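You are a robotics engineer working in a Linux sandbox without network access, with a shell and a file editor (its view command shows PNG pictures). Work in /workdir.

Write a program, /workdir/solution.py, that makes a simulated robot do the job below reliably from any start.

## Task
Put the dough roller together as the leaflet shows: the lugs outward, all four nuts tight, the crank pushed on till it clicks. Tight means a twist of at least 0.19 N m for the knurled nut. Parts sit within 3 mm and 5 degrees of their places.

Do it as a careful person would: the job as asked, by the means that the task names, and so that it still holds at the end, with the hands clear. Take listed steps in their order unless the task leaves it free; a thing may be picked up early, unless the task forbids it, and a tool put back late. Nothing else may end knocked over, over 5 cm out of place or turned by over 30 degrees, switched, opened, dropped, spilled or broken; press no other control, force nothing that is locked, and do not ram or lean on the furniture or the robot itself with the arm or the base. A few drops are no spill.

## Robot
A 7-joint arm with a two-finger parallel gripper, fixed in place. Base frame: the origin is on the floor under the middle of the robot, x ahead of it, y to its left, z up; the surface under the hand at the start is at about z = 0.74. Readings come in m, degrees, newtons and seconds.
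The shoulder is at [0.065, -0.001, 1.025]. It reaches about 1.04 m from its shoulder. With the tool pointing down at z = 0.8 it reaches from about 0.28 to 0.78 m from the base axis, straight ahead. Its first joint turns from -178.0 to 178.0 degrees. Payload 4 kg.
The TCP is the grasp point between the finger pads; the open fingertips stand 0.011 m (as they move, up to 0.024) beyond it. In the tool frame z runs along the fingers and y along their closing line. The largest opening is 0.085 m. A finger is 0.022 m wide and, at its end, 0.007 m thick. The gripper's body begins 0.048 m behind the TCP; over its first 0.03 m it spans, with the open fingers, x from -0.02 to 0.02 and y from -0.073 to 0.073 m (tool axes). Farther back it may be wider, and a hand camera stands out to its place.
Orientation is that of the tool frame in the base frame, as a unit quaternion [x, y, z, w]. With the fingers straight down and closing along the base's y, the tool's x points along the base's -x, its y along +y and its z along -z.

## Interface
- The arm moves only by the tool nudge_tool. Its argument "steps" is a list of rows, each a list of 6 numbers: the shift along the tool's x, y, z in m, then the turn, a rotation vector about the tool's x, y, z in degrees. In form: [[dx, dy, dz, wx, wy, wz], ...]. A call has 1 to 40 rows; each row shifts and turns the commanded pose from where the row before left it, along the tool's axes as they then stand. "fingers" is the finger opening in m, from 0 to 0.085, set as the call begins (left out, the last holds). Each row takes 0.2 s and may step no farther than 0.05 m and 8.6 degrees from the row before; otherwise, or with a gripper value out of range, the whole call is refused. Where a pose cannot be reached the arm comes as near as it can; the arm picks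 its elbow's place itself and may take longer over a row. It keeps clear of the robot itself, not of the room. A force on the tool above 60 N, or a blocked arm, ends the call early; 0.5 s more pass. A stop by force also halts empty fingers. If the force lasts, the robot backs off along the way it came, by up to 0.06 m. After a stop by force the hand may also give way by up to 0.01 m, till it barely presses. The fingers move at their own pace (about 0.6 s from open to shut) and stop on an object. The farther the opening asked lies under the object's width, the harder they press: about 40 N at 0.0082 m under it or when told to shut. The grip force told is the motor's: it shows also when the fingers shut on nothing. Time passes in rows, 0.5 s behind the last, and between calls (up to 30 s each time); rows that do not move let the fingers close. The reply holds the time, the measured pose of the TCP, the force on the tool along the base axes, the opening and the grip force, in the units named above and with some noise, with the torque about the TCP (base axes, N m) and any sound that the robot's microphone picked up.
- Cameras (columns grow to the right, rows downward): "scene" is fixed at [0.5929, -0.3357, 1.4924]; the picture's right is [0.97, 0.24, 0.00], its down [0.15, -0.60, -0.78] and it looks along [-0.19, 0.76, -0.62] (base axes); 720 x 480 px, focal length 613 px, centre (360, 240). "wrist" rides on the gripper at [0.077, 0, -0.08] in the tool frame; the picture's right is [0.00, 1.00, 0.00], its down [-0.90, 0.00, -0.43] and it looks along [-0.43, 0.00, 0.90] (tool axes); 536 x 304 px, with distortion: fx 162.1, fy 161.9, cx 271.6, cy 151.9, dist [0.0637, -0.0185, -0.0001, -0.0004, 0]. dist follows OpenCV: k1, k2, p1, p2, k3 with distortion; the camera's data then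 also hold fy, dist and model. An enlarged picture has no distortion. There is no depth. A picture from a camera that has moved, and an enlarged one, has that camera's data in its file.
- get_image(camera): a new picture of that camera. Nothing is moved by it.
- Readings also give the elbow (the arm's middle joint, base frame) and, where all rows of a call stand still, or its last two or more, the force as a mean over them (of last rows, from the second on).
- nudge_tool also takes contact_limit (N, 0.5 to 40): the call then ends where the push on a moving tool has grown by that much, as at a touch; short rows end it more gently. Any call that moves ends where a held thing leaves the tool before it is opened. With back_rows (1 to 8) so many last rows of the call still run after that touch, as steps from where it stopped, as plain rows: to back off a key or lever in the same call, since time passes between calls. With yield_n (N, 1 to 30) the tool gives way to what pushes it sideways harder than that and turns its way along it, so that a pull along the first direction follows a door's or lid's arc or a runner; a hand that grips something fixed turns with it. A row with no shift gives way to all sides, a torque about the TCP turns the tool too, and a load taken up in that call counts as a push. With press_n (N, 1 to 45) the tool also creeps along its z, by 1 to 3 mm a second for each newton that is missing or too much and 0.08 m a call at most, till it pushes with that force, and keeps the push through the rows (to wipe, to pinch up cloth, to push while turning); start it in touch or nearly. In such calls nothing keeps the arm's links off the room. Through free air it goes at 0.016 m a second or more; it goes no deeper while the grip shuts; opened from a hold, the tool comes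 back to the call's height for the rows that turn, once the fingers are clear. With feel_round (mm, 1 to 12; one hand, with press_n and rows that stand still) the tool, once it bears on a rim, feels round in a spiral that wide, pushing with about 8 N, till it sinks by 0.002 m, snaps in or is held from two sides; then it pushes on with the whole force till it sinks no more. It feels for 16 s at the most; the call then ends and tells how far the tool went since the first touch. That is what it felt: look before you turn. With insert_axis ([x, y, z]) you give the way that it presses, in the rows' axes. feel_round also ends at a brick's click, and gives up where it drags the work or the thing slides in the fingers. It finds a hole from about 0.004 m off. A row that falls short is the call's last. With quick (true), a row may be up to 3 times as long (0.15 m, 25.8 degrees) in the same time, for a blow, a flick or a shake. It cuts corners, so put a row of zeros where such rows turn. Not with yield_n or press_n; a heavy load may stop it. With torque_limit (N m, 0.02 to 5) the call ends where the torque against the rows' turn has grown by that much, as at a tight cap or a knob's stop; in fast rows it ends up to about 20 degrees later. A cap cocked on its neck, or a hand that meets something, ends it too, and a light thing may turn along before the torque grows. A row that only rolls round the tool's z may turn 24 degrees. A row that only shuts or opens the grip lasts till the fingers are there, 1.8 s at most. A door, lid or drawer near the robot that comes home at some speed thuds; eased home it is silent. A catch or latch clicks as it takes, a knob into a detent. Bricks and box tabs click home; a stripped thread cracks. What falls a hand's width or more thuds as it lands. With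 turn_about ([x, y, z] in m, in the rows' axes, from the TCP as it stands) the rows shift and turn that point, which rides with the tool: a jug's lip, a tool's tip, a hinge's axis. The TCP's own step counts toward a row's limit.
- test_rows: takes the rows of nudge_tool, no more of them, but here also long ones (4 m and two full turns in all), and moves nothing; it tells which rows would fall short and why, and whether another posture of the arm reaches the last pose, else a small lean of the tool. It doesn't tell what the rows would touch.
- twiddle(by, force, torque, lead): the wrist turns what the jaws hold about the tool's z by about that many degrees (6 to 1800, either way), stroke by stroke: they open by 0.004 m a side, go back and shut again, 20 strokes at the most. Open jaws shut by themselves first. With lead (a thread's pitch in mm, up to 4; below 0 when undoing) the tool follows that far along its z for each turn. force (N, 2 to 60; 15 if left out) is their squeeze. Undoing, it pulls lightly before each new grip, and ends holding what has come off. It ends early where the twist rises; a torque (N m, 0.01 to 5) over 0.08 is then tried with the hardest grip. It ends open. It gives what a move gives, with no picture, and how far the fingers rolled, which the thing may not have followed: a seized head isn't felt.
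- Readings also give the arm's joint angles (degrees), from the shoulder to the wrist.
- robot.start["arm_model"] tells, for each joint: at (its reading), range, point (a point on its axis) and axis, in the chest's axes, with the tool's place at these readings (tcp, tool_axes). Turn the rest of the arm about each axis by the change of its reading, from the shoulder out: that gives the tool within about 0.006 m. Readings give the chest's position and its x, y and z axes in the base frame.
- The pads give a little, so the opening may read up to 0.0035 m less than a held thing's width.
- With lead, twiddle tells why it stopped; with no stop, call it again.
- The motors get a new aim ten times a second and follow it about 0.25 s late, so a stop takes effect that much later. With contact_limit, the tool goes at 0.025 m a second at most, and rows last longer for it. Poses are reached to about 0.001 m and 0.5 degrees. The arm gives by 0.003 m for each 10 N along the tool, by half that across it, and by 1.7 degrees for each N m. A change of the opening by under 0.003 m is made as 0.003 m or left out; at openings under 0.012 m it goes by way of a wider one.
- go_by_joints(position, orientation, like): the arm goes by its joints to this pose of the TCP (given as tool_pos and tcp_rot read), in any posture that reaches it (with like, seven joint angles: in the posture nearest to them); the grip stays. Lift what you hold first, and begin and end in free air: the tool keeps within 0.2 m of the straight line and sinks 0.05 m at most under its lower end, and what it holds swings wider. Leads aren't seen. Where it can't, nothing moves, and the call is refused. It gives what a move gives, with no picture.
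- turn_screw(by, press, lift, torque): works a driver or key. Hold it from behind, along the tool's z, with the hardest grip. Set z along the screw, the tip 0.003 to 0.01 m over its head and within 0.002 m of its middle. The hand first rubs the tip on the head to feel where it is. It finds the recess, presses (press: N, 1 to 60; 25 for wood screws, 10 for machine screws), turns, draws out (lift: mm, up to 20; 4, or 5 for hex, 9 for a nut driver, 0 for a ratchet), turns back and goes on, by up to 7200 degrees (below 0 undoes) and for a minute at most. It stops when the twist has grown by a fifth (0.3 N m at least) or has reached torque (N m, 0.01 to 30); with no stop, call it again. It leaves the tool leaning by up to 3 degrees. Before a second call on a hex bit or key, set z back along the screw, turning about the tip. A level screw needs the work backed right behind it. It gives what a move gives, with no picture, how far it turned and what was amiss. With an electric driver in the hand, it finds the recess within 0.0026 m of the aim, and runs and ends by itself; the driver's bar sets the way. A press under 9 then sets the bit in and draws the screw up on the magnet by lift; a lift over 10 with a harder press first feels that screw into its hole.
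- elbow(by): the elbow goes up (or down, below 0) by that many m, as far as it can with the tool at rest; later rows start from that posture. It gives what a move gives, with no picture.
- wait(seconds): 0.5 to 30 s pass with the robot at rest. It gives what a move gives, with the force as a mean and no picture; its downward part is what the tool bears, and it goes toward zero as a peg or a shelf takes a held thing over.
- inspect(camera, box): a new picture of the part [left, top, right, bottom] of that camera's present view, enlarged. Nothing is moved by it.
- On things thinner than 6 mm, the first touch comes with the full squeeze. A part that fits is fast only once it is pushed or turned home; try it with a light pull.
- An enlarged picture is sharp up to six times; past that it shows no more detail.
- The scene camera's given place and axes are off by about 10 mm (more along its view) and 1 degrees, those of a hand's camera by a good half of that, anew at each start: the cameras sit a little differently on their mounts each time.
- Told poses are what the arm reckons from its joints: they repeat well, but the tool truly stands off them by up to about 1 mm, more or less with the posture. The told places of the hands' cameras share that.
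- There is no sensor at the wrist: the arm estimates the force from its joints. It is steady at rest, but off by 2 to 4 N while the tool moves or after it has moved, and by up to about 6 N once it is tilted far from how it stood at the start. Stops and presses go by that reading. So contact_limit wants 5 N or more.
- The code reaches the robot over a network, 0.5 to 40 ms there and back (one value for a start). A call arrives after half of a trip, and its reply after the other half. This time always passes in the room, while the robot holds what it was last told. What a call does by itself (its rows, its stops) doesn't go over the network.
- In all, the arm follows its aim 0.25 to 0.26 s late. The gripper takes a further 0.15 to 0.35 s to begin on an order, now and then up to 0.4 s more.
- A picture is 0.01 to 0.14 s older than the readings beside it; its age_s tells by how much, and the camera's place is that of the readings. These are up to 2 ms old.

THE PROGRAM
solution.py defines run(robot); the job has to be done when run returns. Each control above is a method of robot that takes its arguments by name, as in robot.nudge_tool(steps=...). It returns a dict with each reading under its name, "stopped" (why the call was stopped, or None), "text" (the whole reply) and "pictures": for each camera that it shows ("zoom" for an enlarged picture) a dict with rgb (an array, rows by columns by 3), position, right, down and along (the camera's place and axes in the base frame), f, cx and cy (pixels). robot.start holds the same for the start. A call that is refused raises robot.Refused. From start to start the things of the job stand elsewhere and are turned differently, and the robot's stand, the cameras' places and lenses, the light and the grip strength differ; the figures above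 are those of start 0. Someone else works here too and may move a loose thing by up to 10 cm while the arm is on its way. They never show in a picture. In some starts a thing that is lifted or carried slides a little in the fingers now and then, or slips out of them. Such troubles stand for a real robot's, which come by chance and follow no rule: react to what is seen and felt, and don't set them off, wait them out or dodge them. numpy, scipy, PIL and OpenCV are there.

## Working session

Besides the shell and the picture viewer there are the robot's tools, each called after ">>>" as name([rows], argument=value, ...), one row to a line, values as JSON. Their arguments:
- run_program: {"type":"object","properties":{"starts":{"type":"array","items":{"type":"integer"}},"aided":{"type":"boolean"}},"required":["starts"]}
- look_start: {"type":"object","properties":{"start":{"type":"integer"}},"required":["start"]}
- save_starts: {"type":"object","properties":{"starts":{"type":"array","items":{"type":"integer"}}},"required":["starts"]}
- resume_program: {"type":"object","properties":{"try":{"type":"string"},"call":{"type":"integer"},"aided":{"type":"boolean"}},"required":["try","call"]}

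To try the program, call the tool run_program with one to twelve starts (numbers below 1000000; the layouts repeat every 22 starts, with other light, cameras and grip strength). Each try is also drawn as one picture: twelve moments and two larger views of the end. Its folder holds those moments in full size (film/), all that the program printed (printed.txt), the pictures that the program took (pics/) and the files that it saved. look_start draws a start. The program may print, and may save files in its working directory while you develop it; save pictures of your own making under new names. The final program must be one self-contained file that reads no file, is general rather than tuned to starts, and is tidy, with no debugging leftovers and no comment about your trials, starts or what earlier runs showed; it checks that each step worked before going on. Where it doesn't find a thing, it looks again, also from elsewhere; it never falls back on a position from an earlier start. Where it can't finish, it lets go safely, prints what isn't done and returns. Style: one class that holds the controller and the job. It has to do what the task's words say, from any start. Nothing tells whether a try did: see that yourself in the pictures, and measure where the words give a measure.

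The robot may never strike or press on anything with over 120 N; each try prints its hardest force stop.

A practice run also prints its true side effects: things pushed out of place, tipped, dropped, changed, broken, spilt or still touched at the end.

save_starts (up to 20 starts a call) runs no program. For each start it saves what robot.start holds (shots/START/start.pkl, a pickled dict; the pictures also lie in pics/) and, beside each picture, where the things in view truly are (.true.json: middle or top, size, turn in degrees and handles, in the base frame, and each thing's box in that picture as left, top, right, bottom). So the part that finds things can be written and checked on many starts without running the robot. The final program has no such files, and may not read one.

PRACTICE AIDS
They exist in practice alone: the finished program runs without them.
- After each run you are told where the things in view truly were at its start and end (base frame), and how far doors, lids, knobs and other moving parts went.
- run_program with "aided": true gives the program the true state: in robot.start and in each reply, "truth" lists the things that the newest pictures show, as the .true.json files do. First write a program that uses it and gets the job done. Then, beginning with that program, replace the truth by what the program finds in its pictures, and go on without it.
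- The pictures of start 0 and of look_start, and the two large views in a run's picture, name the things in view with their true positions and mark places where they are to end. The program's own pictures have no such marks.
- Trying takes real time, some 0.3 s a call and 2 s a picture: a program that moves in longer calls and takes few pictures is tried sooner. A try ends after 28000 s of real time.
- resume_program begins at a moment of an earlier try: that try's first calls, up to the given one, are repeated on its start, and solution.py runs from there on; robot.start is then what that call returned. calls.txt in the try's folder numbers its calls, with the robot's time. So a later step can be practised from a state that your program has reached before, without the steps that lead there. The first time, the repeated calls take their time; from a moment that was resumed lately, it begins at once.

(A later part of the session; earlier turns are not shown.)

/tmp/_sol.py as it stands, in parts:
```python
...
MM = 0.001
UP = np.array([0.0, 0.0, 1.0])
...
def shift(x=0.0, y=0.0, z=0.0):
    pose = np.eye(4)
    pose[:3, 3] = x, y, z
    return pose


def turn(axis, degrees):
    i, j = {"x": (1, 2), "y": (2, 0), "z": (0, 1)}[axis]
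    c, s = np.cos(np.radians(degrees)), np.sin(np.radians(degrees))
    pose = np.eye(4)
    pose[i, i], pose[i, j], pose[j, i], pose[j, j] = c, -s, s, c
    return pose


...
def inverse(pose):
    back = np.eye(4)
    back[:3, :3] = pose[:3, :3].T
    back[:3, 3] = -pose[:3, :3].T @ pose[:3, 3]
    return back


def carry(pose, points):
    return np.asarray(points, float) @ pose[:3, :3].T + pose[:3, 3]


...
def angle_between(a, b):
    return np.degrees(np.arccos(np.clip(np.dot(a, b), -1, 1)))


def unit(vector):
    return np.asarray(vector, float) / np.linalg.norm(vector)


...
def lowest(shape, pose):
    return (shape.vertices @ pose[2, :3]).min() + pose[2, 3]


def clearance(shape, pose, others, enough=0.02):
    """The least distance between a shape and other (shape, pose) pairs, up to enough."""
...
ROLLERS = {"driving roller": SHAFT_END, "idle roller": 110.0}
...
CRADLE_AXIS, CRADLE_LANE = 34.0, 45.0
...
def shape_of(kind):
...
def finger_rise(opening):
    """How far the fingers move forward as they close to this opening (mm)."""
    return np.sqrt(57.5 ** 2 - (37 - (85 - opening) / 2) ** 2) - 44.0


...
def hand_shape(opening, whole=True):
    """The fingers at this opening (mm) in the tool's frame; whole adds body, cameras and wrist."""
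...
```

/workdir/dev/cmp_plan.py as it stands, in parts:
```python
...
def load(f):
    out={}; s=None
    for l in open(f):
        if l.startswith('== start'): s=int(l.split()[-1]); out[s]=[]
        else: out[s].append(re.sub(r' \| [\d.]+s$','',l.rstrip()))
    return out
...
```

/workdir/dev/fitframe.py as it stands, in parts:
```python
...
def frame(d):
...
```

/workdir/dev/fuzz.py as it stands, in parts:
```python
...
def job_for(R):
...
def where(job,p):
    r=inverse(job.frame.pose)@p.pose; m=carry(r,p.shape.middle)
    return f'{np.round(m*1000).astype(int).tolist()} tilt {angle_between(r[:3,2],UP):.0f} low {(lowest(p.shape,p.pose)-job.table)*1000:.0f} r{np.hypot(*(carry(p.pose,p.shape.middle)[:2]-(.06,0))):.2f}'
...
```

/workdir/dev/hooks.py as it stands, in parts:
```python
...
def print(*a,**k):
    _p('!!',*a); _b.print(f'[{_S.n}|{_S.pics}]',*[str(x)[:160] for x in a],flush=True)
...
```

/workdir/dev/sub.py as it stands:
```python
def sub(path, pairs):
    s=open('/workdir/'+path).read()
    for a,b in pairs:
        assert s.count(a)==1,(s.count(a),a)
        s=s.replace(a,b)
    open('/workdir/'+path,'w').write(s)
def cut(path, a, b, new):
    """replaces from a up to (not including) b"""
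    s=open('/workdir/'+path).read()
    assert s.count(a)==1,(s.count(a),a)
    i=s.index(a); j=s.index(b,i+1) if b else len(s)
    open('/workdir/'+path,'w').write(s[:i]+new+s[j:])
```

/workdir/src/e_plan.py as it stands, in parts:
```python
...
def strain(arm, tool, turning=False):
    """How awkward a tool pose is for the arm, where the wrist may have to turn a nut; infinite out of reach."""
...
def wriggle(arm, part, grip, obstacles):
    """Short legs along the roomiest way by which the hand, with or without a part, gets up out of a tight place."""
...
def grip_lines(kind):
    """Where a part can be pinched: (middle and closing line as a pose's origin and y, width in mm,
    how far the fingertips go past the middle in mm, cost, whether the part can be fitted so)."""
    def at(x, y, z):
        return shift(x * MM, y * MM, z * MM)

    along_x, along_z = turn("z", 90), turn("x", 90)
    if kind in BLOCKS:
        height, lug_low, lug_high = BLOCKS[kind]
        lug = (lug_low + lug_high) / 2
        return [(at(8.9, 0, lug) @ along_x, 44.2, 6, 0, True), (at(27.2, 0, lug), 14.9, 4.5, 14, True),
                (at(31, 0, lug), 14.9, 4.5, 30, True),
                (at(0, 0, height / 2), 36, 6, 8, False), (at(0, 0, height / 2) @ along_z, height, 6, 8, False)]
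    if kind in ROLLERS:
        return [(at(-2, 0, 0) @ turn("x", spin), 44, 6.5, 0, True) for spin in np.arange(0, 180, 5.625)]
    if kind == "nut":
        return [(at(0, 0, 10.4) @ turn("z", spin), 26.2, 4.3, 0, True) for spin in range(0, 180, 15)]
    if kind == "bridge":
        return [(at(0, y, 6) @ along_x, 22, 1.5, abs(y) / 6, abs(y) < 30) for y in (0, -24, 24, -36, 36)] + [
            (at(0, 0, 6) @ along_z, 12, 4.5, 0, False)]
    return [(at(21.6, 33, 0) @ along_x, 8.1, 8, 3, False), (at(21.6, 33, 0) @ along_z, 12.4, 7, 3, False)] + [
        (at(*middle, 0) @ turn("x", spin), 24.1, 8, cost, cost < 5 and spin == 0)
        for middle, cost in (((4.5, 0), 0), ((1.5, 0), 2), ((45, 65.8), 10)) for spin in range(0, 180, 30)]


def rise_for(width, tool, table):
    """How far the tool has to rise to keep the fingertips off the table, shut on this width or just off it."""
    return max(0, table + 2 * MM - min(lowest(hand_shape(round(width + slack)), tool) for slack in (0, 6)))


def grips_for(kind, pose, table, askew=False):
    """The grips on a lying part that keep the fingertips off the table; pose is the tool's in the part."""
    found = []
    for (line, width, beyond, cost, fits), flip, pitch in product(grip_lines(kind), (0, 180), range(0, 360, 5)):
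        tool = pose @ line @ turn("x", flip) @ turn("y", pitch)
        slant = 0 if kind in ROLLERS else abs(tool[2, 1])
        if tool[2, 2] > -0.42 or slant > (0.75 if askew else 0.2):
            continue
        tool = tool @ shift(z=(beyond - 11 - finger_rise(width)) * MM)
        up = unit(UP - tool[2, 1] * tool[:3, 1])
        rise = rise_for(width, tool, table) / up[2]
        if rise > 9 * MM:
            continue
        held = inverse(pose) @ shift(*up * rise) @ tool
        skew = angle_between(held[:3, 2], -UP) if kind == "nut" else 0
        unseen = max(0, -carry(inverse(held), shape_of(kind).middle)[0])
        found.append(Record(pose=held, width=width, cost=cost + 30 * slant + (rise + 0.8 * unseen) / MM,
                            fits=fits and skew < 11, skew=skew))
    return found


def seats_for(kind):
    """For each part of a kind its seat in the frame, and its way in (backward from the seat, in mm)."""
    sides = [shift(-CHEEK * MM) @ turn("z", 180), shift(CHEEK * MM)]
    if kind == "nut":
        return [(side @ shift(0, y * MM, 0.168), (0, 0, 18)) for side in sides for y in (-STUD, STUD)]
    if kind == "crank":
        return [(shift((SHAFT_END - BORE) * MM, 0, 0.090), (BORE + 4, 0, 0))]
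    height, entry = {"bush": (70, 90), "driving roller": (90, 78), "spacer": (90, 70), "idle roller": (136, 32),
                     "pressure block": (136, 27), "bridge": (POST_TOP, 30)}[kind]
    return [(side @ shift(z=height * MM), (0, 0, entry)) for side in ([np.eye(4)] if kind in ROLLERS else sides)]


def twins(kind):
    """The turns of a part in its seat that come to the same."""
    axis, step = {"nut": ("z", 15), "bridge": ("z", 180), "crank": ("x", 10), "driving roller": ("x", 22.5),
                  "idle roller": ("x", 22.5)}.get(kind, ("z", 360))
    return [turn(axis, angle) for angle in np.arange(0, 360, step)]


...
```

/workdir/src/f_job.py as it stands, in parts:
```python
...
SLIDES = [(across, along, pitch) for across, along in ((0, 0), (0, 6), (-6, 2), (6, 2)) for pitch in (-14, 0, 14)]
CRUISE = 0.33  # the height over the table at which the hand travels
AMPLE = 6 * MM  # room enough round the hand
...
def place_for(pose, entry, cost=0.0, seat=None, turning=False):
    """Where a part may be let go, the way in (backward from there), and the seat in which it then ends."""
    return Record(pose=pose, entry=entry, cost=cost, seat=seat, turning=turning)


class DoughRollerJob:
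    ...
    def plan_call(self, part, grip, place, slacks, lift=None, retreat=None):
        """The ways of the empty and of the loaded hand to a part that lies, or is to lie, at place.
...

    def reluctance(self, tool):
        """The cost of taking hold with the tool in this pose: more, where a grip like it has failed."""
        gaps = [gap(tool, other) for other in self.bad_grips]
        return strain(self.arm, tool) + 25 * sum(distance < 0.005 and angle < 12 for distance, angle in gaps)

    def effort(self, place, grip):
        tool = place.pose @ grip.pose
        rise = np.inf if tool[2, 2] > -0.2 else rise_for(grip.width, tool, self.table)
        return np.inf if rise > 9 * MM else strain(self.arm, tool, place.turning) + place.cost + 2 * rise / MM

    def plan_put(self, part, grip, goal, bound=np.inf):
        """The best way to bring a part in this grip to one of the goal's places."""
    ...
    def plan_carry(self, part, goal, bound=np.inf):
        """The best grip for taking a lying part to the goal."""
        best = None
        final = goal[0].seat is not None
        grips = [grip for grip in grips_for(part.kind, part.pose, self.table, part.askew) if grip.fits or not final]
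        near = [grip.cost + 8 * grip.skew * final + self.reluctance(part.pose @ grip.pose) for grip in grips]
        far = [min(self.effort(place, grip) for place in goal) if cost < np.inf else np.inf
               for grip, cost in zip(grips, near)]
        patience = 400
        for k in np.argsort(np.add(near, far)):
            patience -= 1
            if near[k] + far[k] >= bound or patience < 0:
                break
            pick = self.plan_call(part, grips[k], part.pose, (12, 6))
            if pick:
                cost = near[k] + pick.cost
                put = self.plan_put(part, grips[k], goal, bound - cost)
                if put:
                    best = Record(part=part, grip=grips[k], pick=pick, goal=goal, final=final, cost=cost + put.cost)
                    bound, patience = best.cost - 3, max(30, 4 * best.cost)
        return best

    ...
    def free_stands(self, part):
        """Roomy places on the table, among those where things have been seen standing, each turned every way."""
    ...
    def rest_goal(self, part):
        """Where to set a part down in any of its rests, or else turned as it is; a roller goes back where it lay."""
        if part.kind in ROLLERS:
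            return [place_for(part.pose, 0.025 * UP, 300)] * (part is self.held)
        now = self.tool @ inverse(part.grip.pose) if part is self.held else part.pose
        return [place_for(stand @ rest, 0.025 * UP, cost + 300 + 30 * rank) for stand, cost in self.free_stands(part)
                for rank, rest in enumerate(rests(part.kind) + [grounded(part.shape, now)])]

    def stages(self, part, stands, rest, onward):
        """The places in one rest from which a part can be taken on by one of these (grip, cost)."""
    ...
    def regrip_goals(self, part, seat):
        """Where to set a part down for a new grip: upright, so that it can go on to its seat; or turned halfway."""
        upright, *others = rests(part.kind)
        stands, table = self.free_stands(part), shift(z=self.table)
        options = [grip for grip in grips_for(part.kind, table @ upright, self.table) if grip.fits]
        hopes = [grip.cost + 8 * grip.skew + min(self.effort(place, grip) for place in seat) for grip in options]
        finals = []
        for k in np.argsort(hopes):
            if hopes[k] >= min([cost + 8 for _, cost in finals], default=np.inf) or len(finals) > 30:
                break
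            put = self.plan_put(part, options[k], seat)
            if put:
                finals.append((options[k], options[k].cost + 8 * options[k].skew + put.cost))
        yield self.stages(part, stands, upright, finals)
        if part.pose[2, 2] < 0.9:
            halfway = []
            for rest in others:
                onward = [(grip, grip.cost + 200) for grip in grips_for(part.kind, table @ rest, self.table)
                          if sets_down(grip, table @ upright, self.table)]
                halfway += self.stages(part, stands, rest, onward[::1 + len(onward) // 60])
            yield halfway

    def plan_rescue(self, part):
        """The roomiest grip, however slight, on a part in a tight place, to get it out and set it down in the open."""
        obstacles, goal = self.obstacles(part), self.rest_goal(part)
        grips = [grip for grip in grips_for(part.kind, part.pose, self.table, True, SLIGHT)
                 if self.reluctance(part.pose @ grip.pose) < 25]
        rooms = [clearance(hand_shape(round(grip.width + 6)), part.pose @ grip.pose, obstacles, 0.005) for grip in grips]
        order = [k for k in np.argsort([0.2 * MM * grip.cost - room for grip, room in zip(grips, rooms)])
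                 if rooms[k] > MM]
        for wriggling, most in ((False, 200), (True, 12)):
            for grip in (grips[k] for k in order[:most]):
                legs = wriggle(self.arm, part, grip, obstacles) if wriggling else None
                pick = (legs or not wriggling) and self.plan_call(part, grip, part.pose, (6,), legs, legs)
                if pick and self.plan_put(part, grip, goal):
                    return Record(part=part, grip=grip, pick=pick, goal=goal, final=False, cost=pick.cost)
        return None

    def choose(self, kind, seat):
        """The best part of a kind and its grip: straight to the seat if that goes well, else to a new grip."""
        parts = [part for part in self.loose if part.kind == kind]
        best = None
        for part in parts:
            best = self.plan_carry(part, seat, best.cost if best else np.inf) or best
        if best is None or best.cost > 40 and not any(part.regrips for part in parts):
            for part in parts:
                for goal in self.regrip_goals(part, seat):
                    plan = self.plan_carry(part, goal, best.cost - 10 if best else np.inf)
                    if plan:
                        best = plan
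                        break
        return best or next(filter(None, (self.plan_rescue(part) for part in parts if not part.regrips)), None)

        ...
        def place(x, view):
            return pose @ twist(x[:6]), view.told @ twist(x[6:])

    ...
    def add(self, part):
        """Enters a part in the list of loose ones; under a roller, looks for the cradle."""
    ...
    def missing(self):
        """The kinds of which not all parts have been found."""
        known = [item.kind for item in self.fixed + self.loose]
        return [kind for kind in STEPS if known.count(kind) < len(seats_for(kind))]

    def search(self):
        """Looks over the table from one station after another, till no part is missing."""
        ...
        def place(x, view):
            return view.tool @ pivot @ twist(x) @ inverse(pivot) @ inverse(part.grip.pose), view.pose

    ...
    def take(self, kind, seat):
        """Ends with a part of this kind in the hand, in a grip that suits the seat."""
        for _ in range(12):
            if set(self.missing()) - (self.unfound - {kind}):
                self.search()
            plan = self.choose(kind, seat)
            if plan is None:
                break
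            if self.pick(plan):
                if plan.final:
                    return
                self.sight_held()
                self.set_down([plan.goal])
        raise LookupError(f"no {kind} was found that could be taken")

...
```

```bash
cd /workdir && python3 - <<'EOF'
import sys; sys.path.insert(0,'dev')
from sub import *
cut('src/f_job.py','        yield self.stages(part, stands, upright, finals)','    def choose(self, kind, seat):','''        halfway = []
        for rest in others if part.pose[2, 2] < 0.9 else ():
            onward = [(grip, grip.cost + 200) for grip in grips_for(part.kind, table @ rest, self.table)
                      if rise_for(grip.width, table @ upright @ grip.pose, self.table) < np.inf]
            halfway += self.stages(part, stands, rest, onward)
        return [goal for goal in (self.stages(part, stands, upright, finals), halfway) if goal]

    def plan_rescue(self, part):
        """The roomiest grip, however slight, on a part in a tight place, to get it out and set it down in the open."""
        obstacles, goal = self.obstacles(part), self.rest_goal(part)
        grips = [grip for grip in grips_for(part.kind, part.pose, self.table, True, SLIGHT)
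                 if self.reluctance(part.pose @ grip.pose) < 25]
        for grip in grips:
            grip.room = clearance(hand_shape(round(grip.width + 6)), part.pose @ grip.pose, obstacles, 5 * MM) / MM
        grips = sorted((grip for grip in grips if grip.room > 1), key=lambda grip: 0.2 * grip.cost - grip.room)
        for wriggling, grip in [(False, grip) for grip in grips[:300]] + [(True, grip) for grip in grips[:20]]:
            legs = wriggle(self.arm, part, grip, obstacles) if wriggling else None
            pick = (legs or not wriggling) and self.plan_call(part, grip, part.pose, (6,), legs, legs)
            if pick and self.plan_put(part, grip, goal):
                return Record(part=part, grip=grip, pick=pick, goal=goal, final=False, cost=pick.cost)
        return None

''')
sub('src/f_job.py',[('''        rise = np.inf if tool[2, 2] > -0.2 else rise_for(grip.width, tool, self.table)
        return np.inf if rise > 9 * MM else strain(self.arm, tool, place.turning) + place.cost + 2 * rise / MM
''','''        rise = rise_for(grip.width, tool, self.table)
        return rise if rise == np.inf else strain(self.arm, tool, place.turning) + place.cost + 2 * rise / MM
'''),
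('''CRUISE = 0.33''','''# Grips that may have to do in a tight place: so far aside and so much less deep (mm).
SLIGHT = list(product((0, -7, 7), (0, 3)))
CRUISE = 0.33''')])
cut('src/e_plan.py','def rise_for(width, tool, table):','def seats_for(kind):','''def rise_for(width, tool, table):
    """How far the tool has to rise to keep the fingertips off the table, shut on this width or just off it;
    infinite if that is too far, or the tool too flat."""
    if tool[2, 2] > -0.2:
        return np.inf
    rise = table + 2 * MM - min(lowest(hand_shape(round(width + slack)), tool) for slack in (0, 6))
    return np.inf if rise > 9 * MM else max(0, rise)


def grips_for(kind, pose, table, askew=False, offsets=((0, 0),)):
    """The grips on a lying part that keep the fingertips off the table; pose is the tool's in the part."""
    found = []
    for (line, width, beyond, cost, fits), flip, pitch in product(grip_lines(kind), (0, 180), range(0, 360, 5)):
        aimed = pose @ line @ turn("x", flip) @ turn("y", pitch)
        slant = 0 if kind in ROLLERS else abs(aimed[2, 1])
        if aimed[2, 2] > -0.42 or slant > (0.75 if askew else 0.2):
            continue
        up = unit(UP - aimed[2, 1] * aimed[:3, 1])
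        for aside, less in offsets:
            tool = aimed @ shift(aside * MM, 0, (beyond - less - 11 - finger_rise(width)) * MM)
            rise = rise_for(width, tool, table) / up[2]
            if rise > (9 - less) * MM:
                continue
            held = inverse(pose) @ shift(*up * rise) @ tool
            skew = angle_between(held[:3, 2], -UP) if kind == "nut" else 0
            unseen = max(0, -carry(inverse(held), shape_of(kind).middle)[0])
            extra = 30 * slant + abs(aside) + 2 * less + (rise + 0.8 * unseen) / MM
            found.append(Record(pose=held, width=width, cost=cost + extra, fits=fits and skew < 11, skew=skew))
    return found


''')
EOF
export OMP_NUM_THREADS=1 OPENBLAS_NUM_THREADS=1
grep FAIL dev/fuzz/a.txt | cut -d' ' -f1 > /tmp/fails.txt; rm -f dev/fuzz/b.txt
(python3 dev/fuzz.py b $(sed -n '1~2p' /tmp/fails.txt) > /tmp/f1.txt 2>&1 &); timeout 570 python3 dev/fuzz.py b $(sed -n '2~2p' /tmp/fails.txt); cat /tmp/f1.txt; wc -l dev/fuzz/b.txt; grep -c FAIL dev/fuzz/b.txt; sort -k2,2 -k3,3 dev/fuzz/b.txt | cut -c1-150
```

```text
57 dev/fuzz/b.txt
30
0:43 bridge FAIL [-144, 50, 6] tilt 0 low -0 r0.64  4s
2:45 bridge FAIL [31, 27, 116] tilt 25 low 106 r0.46  5s
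2:47 bridge FAIL [7, 29, 116] tilt 65 low 103 r0.46  3s
5:34 bridge FAIL [-136, -15, 14] tilt 13 low -0 r0.55  4s
9:41 bridge FAIL [-73, 30, 148] tilt 57 low 109 r0.56 stage22/2 9s
18:36 bridge ok [-86, 9, 171] tilt 77 low 150 r0.70 stage12/238 seat22/29 5s
18:38 bridge ok [-73, -165, 11] tilt 90 low -0 r0.56 stage12/219 seat22/30 4s
4:36 bridge ok [-176, -1, 11] tilt 90 low -0 r0.57 stage12/0 stage12/220 stage22/29 seat22/3 8s
4:37 bridge ok [-400, -104, 11] tilt 90 low -0 r0.63 stage12/222 seat22/33 3s
8:33 bridge ok [-108, -3, 167] tilt 89 low 155 r0.49 stage12/229 seat22/41 6s
9:46 bridge ok [44, -212, 11] tilt 90 low -0 r0.31 stage12/0 stage12/228 stage22/37 seat22/4 13s
0:1 bush FAIL [-34, 39, 28] tilt 90 low 10 r0.60  4s
10:6 bush FAIL [-58, 4, 20] tilt 0 low 10 r0.51  4s
18:4 bush FAIL [24, 80, 10] tilt 180 low -0 r0.70  3s
18:5 bush FAIL [40, 36, 20] tilt 0 low 10 r0.65  3s
4:0 bush FAIL [-27, -28, 20] tilt 0 low 10 r0.49  4s
8:0 bush FAIL [-44, 238, 18] tilt 90 low -0 r0.73  2s
9:2 bush FAIL [-25, -40, 20] tilt 180 low 10 r0.47  3s
6:8 bush ok [132, -41, 10] tilt 180 low -0 r0.54 stage36/5 stage44/224 stage44/63 seat15/28 8s
8:2 bush ok [164, -88, 10] tilt 180 low -0 r0.46 stage44/246 stage44/56 seat15/25 5s
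8:6 bush ok [159, -77, 10] tilt 180 low -0 r0.47 stage44/11 stage44/231 stage44/58 seat15/26 9s
3:61 crank FAIL [166, 96, 36] tilt 90 low -0 r0.59 stage12/0 7s
0:12 driving roller FAIL [-46, 1, 121] tilt 67 low 10 r0.56  38s
2:12 driving roller FAIL [-245, -4, 49] tilt 10 low 6 r0.52  39s
3:15 driving roller FAIL [25, 3, 99] tilt 2 low 71 r0.51  32s
4:10 driving roller FAIL [19, 6, 96] tilt 0 low 71 r0.51  38s
2:28 idle roller FAIL [-179, -114, 23] tilt 45 low -0 r0.39  61s
0:58 nut FAIL [-12, 29, 113] tilt 159 low 101 r0.59  5s
10:67 nut FAIL [121, 10, 13] tilt 90 low -0 r0.65  3s
12:61 nut FAIL [-40, 30, 118] tilt 80 low 105 r0.53  3s
18:46 nut FAIL [-54, 31, 119] tilt 92 low 106 r0.69  9s
1:62 nut FAIL [65, 28, 112] tilt 148 low 99 r0.53  4s
3:56 nut FAIL [211, 53, 13] tilt 90 low -0 r0.55  3s
4:43 nut FAIL [-75, 46, 117] tilt 166 low 106 r0.57  6s
5:40 nut FAIL [-56, 32, 119] tilt 104 low 104 r0.57  3s
6:53 nut FAIL [-221, -12, 13] tilt 90 low -0 r0.49  2s
6:61 nut FAIL [70, 28, 112] tilt 154 low 100 r0.57  4s
0:46 nut ok [-61, -159, 8] tilt 180 low -0 r0.42 stage26/0 stage26/230 stage26/21 seat26/1 9s
0:47 nut ok [-19, -169, 8] tilt 180 low -0 r0.39 stage26/0 stage26/229 stage26/23 seat26/1 9s
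10:46 nut ok [-119, 75, 8] tilt 180 low -0 r0.53 stage26/1 stage26/228 stage26/21 seat26/0 10s
10:49 nut ok [211, -79, 8] tilt 180 low -0 r0.68 stage26/246 stage26/24 seat26/1 4s
12:45 nut ok [11, 32, 119] tilt 104 low 104 r0.53 stage26/16 stage26/227 stage26/21 seat26/0 7s
18:49 nut ok [-57, -203, 8] tilt 180 low -0 r0.52 stage26/228 stage26/24 seat26/3 4s
18:54 nut ok [150, 60, 8] tilt 180 low -0 r0.63 stage26/0 stage26/228 stage26/22 seat26/0 8s
18:59 nut ok [182, -97, 8] tilt 180 low -0 r0.47 stage26/230 stage26/20 seat26/0 4s
18:60 nut ok [181, 22, 13] tilt 90 low -0 r0.58 stage26/261 stage26/20 seat26/0 4s
2:54 nut ok [-60, 34, 119] tilt 104 low 105 r0.48 stage26/30 stage26/228 stage26/22 seat26/1 8s
4:53 nut ok [-1, 43, 116] tilt 166 low 105 r0.55 stage26/19 stage26/227 stage26/21 seat26/0 11s
7:49 nut ok [-26, 32, 119] tilt 103 low 104 r0.51 stage26/23 stage26/231 stage26/27 seat26/0 8s
7:63 nut ok [-10, 31, 116] tilt 12 low 106 r0.52 stage26/5 seat26/0 10s
9:53 nut ok [129, 65, 8] tilt 180 low -0 r0.48 stage26/1 stage26/243 stage26/20 seat26/1 9s
0:31 pressure block ok [0, 39, 117] tilt 14 low 103 r0.59 stage44/20 seat15/23 7s
0:35 pressure block ok [58, 47, 130] tilt 98 low 107 r0.60 stage20/18 stage44/210 stage44/41 seat15/19 7s
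3:32 pressure block FAIL [46, 77, 15] tilt 164 low -0 r0.58  3s
9:29 pressure block ok [29, -145, 22] tilt 90 low -0 r0.36 stage36/232 stage15/57 seat15/21 5s
18:19 spacer FAIL [99, 97, 18] tilt 90 low -0 r0.68  4s
10:18 spacer ok [50, 21, 124] tilt 67 low 98 r0.60 stage46/262 stage44/38 seat44/8 10s
```

```bash
cd /workdir && cat > dev/why.py <<'EOF'
import sys; cases=sys.argv[1:]; sys.argv=sys.argv[:1]
from fuzz import *
for c in cases:
    s,i=c.split(':'); R=pickle.load(open(f'dev/fuzz/{s}.pkl','rb'))[int(i)]; job,part=job_for(R); obs=job.obstacles(part)
    G=grips_for(part.kind,part.pose,job.table,True,SLIGHT if part.kind not in ROLLERS else ((0,0),)); reach=[g for g in G if strain(job.arm,part.pose@g.pose)<25]
    def deep(sh,P):
        return min(clearance(sh,P,[o],.01) for o in obs)
    cl=np.array([deep(hand_shape(round(g.width+6)),part.pose@g.pose) for g in reach]); o=np.argsort(-cl)
    c3=max([deep(hand_shape(round(reach[k].width+3)),part.pose@reach[k].pose) for k in o[:100]],default=-1)
    good=[reach[k] for k in o if cl[k]>.001]
    calls=sum(bool(job.plan_call(part,g,part.pose,(6,))) for g in good[:30])
    goal=job.rest_goal(part); puts=sum(bool(job.plan_put(part,g,goal)) for g in good[:10])
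    near=sorted((round(clearance(part.shape,part.pose,[(t.shape,t.pose)],.06)*1e3),t.kind) for t in job.fixed+job.loose if t is not part)[:2]
    print(c,part.kind,where(job,part),'| grips',len(G),'reach',len(reach),'clear',len(good),'best',round(cl.max()*1e3,1) if len(cl) else None,'w3',round(c3*1e3,1),'calls',calls,'puts',puts,'stands',len(job.free_stands(part))//18,near,flush=True)
EOF
export OMP_NUM_THREADS=1 OPENBLAS_NUM_THREADS=1; sleep 120; wc -l dev/fuzz/b.txt; grep FAIL dev/fuzz/b.txt | sort -k2,2 | cut -d' ' -f1 > /tmp/fails2.txt;  (python3 dev/why.py $(sed -n '1~2p' /tmp/fails2.txt) > /tmp/w1.txt 2>&1 &); timeout 400 python3 dev/why.py $(sed -n '2~2p' /tmp/fails2.txt) > /tmp/w2.txt; sleep 15; cat /tmp/w1.txt /tmp/w2.txt | sort -k2,2
```

```text
76 dev/fuzz/b.txt
0:43 bridge [-144, 50, 6] tilt 0 low -0 r0.64 | grips 1280 reach 844 clear 7 best 4.4 w3 4.5 calls 0 puts 7 stands 5 [(19, 'frame'), (52, 'driving roller')]
2:45 bridge [31, 27, 116] tilt 25 low 106 r0.46 | grips 1500 reach 1500 clear 0 best -5.8 w3 -5.6 calls 0 puts 0 stands 5 [(0, 'frame'), (0, 'idle roller')]
2:47 bridge [7, 29, 116] tilt 65 low 103 r0.46 | grips 300 reach 186 clear 0 best -19.4 w3 -18.3 calls 0 puts 0 stands 5 [(0, 'frame'), (0, 'idle roller')]
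5:34 bridge [-136, -15, 14] tilt 13 low -0 r0.55 | grips 1372 reach 775 clear 1 best 1.7 w3 1.7 calls 0 puts 1 stands 5 [(0, 'bridge'), (0, 'frame')]
5:37 bridge [-225, -18, 6] tilt 0 low -0 r0.58 | grips 1280 reach 1074 clear 0 best -5.4 w3 -6.0 calls 0 puts 0 stands 5 [(2, 'cradle'), (60, 'bridge')]
7:44 bridge [73, 11, 160] tilt 41 low 137 r0.55 | grips 1440 reach 766 clear 0 best 0.8 w3 1.3 calls 0 puts 0 stands 5 [(0, 'idle roller'), (0, 'pressure block')]
9:41 bridge [-73, 30, 148] tilt 57 low 109 r0.56 | grips 1848 reach 1272 clear 158 best 8.7 w3 8.5 calls 30 puts 10 stands 5 [(0, 'frame'), (0, 'idle roller')]
0:1 bush [-34, 39, 28] tilt 90 low 10 r0.60 | grips 611 reach 454 clear 0 best -4.7 w3 -4.9 calls 0 puts 0 stands 5 [(0, 'frame'), (60, 'bridge')]
10:6 bush [-58, 4, 20] tilt 0 low 10 r0.51 | grips 1180 reach 1002 clear 0 best -4.8 w3 -4.8 calls 0 puts 0 stands 5 [(0, 'frame'), (40, 'bush')]
18:4 bush [24, 80, 10] tilt 180 low -0 r0.70 | grips 1138 reach 657 clear 0 best -3.0 w3 -3.0 calls 0 puts 0 stands 5 [(0, 'frame'), (37, 'nut')]
18:5 bush [40, 36, 20] tilt 0 low 10 r0.65 | grips 1180 reach 784 clear 0 best -3.0 w3 -3.0 calls 0 puts 0 stands 5 [(0, 'frame'), (56, 'nut')]
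4:0 bush [-27, -28, 20] tilt 0 low 10 r0.49 | grips 1180 reach 960 clear 0 best -2.6 w3 -2.8 calls 0 puts 0 stands 5 [(0, 'frame'), (60, 'bridge')]
8:0 bush [-44, 238, 18] tilt 90 low -0 r0.73 | grips 590 reach 287 clear 0 best 0.7 w3 0.8 calls 0 puts 0 stands 5 [(17, 'leaflet'), (41, 'nut')]
9:2 bush [-25, -40, 20] tilt 180 low 10 r0.47 | grips 1204 reach 944 clear 0 best -2.6 w3 -2.7 calls 0 puts 0 stands 5 [(0, 'frame'), (27, 'bush')]
3:61 crank [166, 96, 36] tilt 90 low -0 r0.59 | grips 3163 reach 2265 clear 1175 best 10.0 w3 10.0 calls 30 puts 10 stands 5 [(12, 'frame'), (39, 'bush')]
0:12 driving roller [-46, 1, 121] tilt 67 low 10 r0.56 | grips 1608 reach 1177 clear 327 best 10.0 w3 10.0 calls 30 puts 0 stands 0 [(0, 'frame'), (20, 'bush')]
2:12 driving roller [-245, -4, 49] tilt 10 low 6 r0.52 | grips 1038 reach 754 clear 84 best 7.7 w3 8.0 calls 15 puts 0 stands 0 [(0, 'cradle'), (0, 'idle roller')]
3:15 driving roller [25, 3, 99] tilt 2 low 71 r0.51 | grips 1024 reach 739 clear 57 best 8.6 w3 8.3 calls 7 puts 0 stands 0 [(0, 'bush'), (0, 'bush')]
4:10 driving roller [19, 6, 96] tilt 0 low 71 r0.51 | grips 1018 reach 735 clear 27 best 5.7 w3 5.4 calls 5 puts 0 stands 0 [(0, 'bush'), (0, 'bush')]
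8:8 driving roller [20, 5, 96] tilt 125 low 71 r0.50 | grips 1014 reach 741 clear 26 best 5.2 w3 4.7 calls 4 puts 0 stands 0 [(0, 'bush'), (0, 'bush')]
2:28 idle roller [-179, -114, 23] tilt 45 low -0 r0.39 | grips 681 reach 542 clear 258 best 10.0 w3 10.0 calls 0 puts 0 stands 0 [(1, 'frame'), (23, 'nut')]
0:58 nut [-12, 29, 113] tilt 159 low 101 r0.59 | grips 3696 reach 2564 clear 0 best -0.5 w3 -0.7 calls 0 puts 0 stands 5 [(0, 'driving roller'), (0, 'frame')]
10:61 nut [12, 33, 119] tilt 98 low 105 r0.58 | grips 1776 reach 1332 clear 0 best -5.9 w3 -5.2 calls 0 puts 0 stands 5 [(0, 'frame'), (0, 'idle roller')]
10:67 nut [121, 10, 13] tilt 90 low -0 r0.65 | grips 1092 reach 583 clear 0 best -5.7 w3 -5.8 calls 0 puts 0 stands 5 [(0, 'frame'), (44, 'bush')]
12:53 nut [47, 28, 113] tilt 91 low 100 r0.53 | grips 2028 reach 1223 clear 0 best -2.5 w3 -2.4 calls 0 puts 0 stands 5 [(0, 'frame'), (0, 'idle roller')]
12:61 nut [-40, 30, 118] tilt 80 low 105 r0.53 | grips 1788 reach 1186 clear 0 best -6.3 w3 -6.0 calls 0 puts 0 stands 5 [(0, 'frame'), (0, 'idle roller')]
18:46 nut [-54, 31, 119] tilt 92 low 106 r0.69 | grips 1776 reach 812 clear 0 best -2.6 w3 -1.9 calls 0 puts 0 stands 5 [(0, 'frame'), (0, 'idle roller')]
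1:62 nut [65, 28, 112] tilt 148 low 99 r0.53 | grips 3624 reach 1724 clear 0 best -2.2 w3 -2.0 calls 0 puts 0 stands 5 [(0, 'driving roller'), (0, 'frame')]
3:56 nut [211, 53, 13] tilt 90 low -0 r0.55 | grips 1070 reach 719 clear 0 best 0.6 w3 0.2 calls 0 puts 0 stands 5 [(0, 'crank'), (60, 'bridge')]
4:43 nut [-75, 46, 117] tilt 166 low 106 r0.57 | grips 3732 reach 2768 clear 6 best 1.8 w3 1.5 calls 0 puts 6 stands 5 [(0, 'frame'), (9, 'idle roller')]
5:40 nut [-56, 32, 119] tilt 104 low 104 r0.57 | grips 2028 reach 1171 clear 0 best -2.2 w3 -1.7 calls 0 puts 0 stands 5 [(0, 'frame'), (0, 'idle roller')]
6:53 nut [-221, -12, 13] tilt 90 low -0 r0.49 | grips 1077 reach 939 clear 0 best -0.8 w3 -1.9 calls 0 puts 0 stands 5 [(0, 'cradle'), (60, 'bridge')]
6:61 nut [70, 28, 112] tilt 154 low 100 r0.57 | grips 3672 reach 2458 clear 0 best -3.2 w3 -2.8 calls 0 puts 0 stands 5 [(0, 'driving roller'), (0, 'frame')]
9:52 nut [-11, 33, 119] tilt 97 low 105 r0.52 | grips 2028 reach 1597 clear 0 best -6.6 w3 -5.7 calls 0 puts 0 stands 5 [(0, 'frame'), (0, 'idle roller')]
3:32 pressure block [46, 77, 15] tilt 164 low -0 r0.58 | grips 912 reach 575 clear 3 best 2.2 w3 2.2 calls 0 puts 3 stands 5 [(0, 'frame'), (37, 'driving roller')]
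7:35 pressure block [-60, 40, 127] tilt 103 low 106 r0.51 | grips 624 reach 457 clear 0 best 0.4 w3 0.9 calls 0 puts 0 stands 5 [(0, 'frame'), (0, 'idle roller')]
18:19 spacer [99, 97, 18] tilt 90 low -0 r0.68 | grips 588 reach 349 clear 0 best -1.5 w3 -2.0 calls 0 puts 0 stands 5 [(-1, 'nut'), (7, 'frame')]
```

```bash
cd /workdir && python3 - <<'EOF'
import sys; sys.path.insert(0,'dev')
from sub import *
sub('src/e_plan.py',[('''        return [(at(0, 0, 10.4) @ turn("z", spin), 26.2, 4.3, 0, True) for spin in range(0, 180, 15)]
''','''        return [(at(0, 0, 10.4) @ turn("z", spin), 26.2, 4.3, 0, True) for spin in range(0, 180, 15)] + [
            (at(0, 0, 8) @ along_z, 16, 3, 8, False)]
''')])
sub('src/f_job.py',[('''        """Where to set a part down in any of its rests, or else turned as it is; a roller goes back where it lay."""
        if part.kind in ROLLERS:
            return [place_for(part.pose, 0.025 * UP, 300)] * (part is self.held)
''','''        """Where to set a part down in any of its rests, or else turned as it is; a roller goes into the cradle."""
        if part.kind in ROLLERS:
            others = [(item.shape, item.pose) for item in self.loose if item is not part]
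            lanes = [item.pose @ shift(0, side * CRADLE_LANE * MM, CRADLE_AXIS * MM) @ turn("z", yaw)
                     for item in self.fixed if item.kind == "cradle" for side in (-1, 1) for yaw in (0, 180)]
            return [place_for(lane @ twin, 0.025 * UP, 300) for lane in lanes
                    if clearance(part.shape, lane, others) > 0 for twin in twins(part.kind)]
'''),
('''        patience = 400
        for k in np.argsort(np.add(near, far)):
            patience -= 1
            if near[k] + far[k] >= bound or patience < 0:
                break
            pick =''','''        patience = 400
        for k in np.argsort(np.add(near, far)):
            if near[k] + far[k] >= bound or patience < 0:
                break
            if not best and self.room_for(part, grips[k]) < MM:
                continue
            patience -= 1
            pick ='''),
('''    def reluctance(self, tool):''','''    def room_for(self, part, grip):
        """How much room the hand has where it takes hold of a lying part."""
        return clearance(hand_shape(round(grip.width + 6)), part.pose @ grip.pose, self.obstacles(part), AMPLE)

    def reluctance(self, tool):'''),
('''        for grip in grips:
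            grip.room = clearance(hand_shape(round(grip.width + 6)), part.pose @ grip.pose, obstacles, 5 * MM) / MM
        grips = sorted((grip for grip in grips if grip.room > 1), key=lambda grip: 0.2 * grip.cost - grip.room)
        for wriggling, grip in [(False, grip) for grip in grips[:300]] + [(True, grip) for grip in grips[:20]]:
''','''        rooms = [self.room_for(part, grip) / MM for grip in grips]
        order = np.argsort([0.2 * grip.cost - room for grip, room in zip(grips, rooms)])
        grips = [grips[k] for k in order if rooms[k] > 1] if goal else []
        for wriggling, grip in [(False, grip) for grip in grips[:300]] + [(True, grip) for grip in grips[:20]]:
'''),
('''        for _ in range(12):
            if set(self.missing()) - (self.unfound - {kind}):
                self.search()
            plan = self.choose(kind, seat)
            if plan is None:
                break
            if self.pick(plan):
''','''        new_looks = 2
        for _ in range(14):
            if set(self.missing()) - (self.unfound - {kind}):
                self.search()
            plan = self.choose(kind, seat)
            if plan is None:
                stuck = [part for part in self.loose if part.kind == kind]
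                if not stuck or not new_looks:
                    break
                self.loose = [part for part in self.loose if part.kind != kind]
                self.mishap, new_looks = stuck[0].pose[:3, 3], new_looks - 1
            elif self.pick(plan):
''')])
EOF
export OMP_NUM_THREADS=1 OPENBLAS_NUM_THREADS=1
rm -f dev/fuzz/c.txt
(python3 dev/fuzz.py c $(sed -n '1~2p' /tmp/fails2.txt) > /tmp/f1.txt 2>&1 &); timeout 570 python3 dev/fuzz.py c $(sed -n '2~2p' /tmp/fails2.txt); sleep 30; cat /tmp/f1.txt; wc -l dev/fuzz/c.txt; grep -c FAIL dev/fuzz/c.txt; sort -k2,2 -k3,3 dev/fuzz/c.txt | cut -c1-150
```

```text
31 dev/fuzz/c.txt
24
0:43 bridge FAIL [-144, 50, 6] tilt 0 low -0 r0.64  4s
2:45 bridge FAIL [31, 27, 116] tilt 25 low 106 r0.46  5s
2:47 bridge FAIL [7, 29, 116] tilt 65 low 103 r0.46  3s
5:34 bridge FAIL [-136, -15, 14] tilt 13 low -0 r0.55  4s
5:37 bridge FAIL [-225, -18, 6] tilt 0 low -0 r0.58  4s
7:44 bridge FAIL [73, 11, 160] tilt 41 low 137 r0.55  5s
9:41 bridge FAIL [-73, 30, 148] tilt 57 low 109 r0.56 stage22/0 9s
0:1 bush FAIL [-34, 39, 28] tilt 90 low 10 r0.60  3s
10:6 bush FAIL [-58, 4, 20] tilt 0 low 10 r0.51  4s
18:4 bush FAIL [24, 80, 10] tilt 180 low -0 r0.70  3s
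18:5 bush FAIL [40, 36, 20] tilt 0 low 10 r0.65  2s
4:0 bush FAIL [-27, -28, 20] tilt 0 low 10 r0.49  3s
8:0 bush FAIL [-44, 238, 18] tilt 90 low -0 r0.73  2s
9:2 bush FAIL [-25, -40, 20] tilt 180 low 10 r0.47  3s
3:61 crank FAIL [166, 96, 36] tilt 90 low -0 r0.59 stage12/0 8s
0:12 driving roller ok [-46, 1, 121] tilt 67 low 10 r0.56 seat44/47 28s
2:12 driving roller ok [-245, -4, 49] tilt 10 low 6 r0.52 stage44/0 seat44/41 40s
3:15 driving roller ok [25, 3, 99] tilt 2 low 71 r0.51 seat44/42 14s
4:10 driving roller ok [19, 6, 96] tilt 0 low 71 r0.51 seat44/59 11s
8:8 driving roller ok [20, 5, 96] tilt 125 low 71 r0.50 stage44/2 seat44/28 27s
2:28 idle roller ok [-179, -114, 23] tilt 45 low -0 r0.39 stage44/0 seat44/4 56s
0:58 nut FAIL [-12, 29, 113] tilt 159 low 101 r0.59  5s
10:61 nut FAIL [12, 33, 119] tilt 98 low 105 r0.58  4s
10:67 nut FAIL [121, 10, 13] tilt 90 low -0 r0.65  3s
12:53 nut FAIL [47, 28, 113] tilt 91 low 100 r0.53  3s
12:61 nut FAIL [-40, 30, 118] tilt 80 low 105 r0.53  4s
1:62 nut FAIL [65, 28, 112] tilt 148 low 99 r0.53  3s
4:43 nut FAIL [-75, 46, 117] tilt 166 low 106 r0.57  6s
9:52 nut FAIL [-11, 33, 119] tilt 97 low 105 r0.52  5s
6:53 nut ok [-221, -12, 13] tilt 90 low -0 r0.49 stage16/22 stage26/26 seat26/0 5s
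7:35 pressure block FAIL [-60, 40, 127] tilt 103 low 106 r0.51  2s
```

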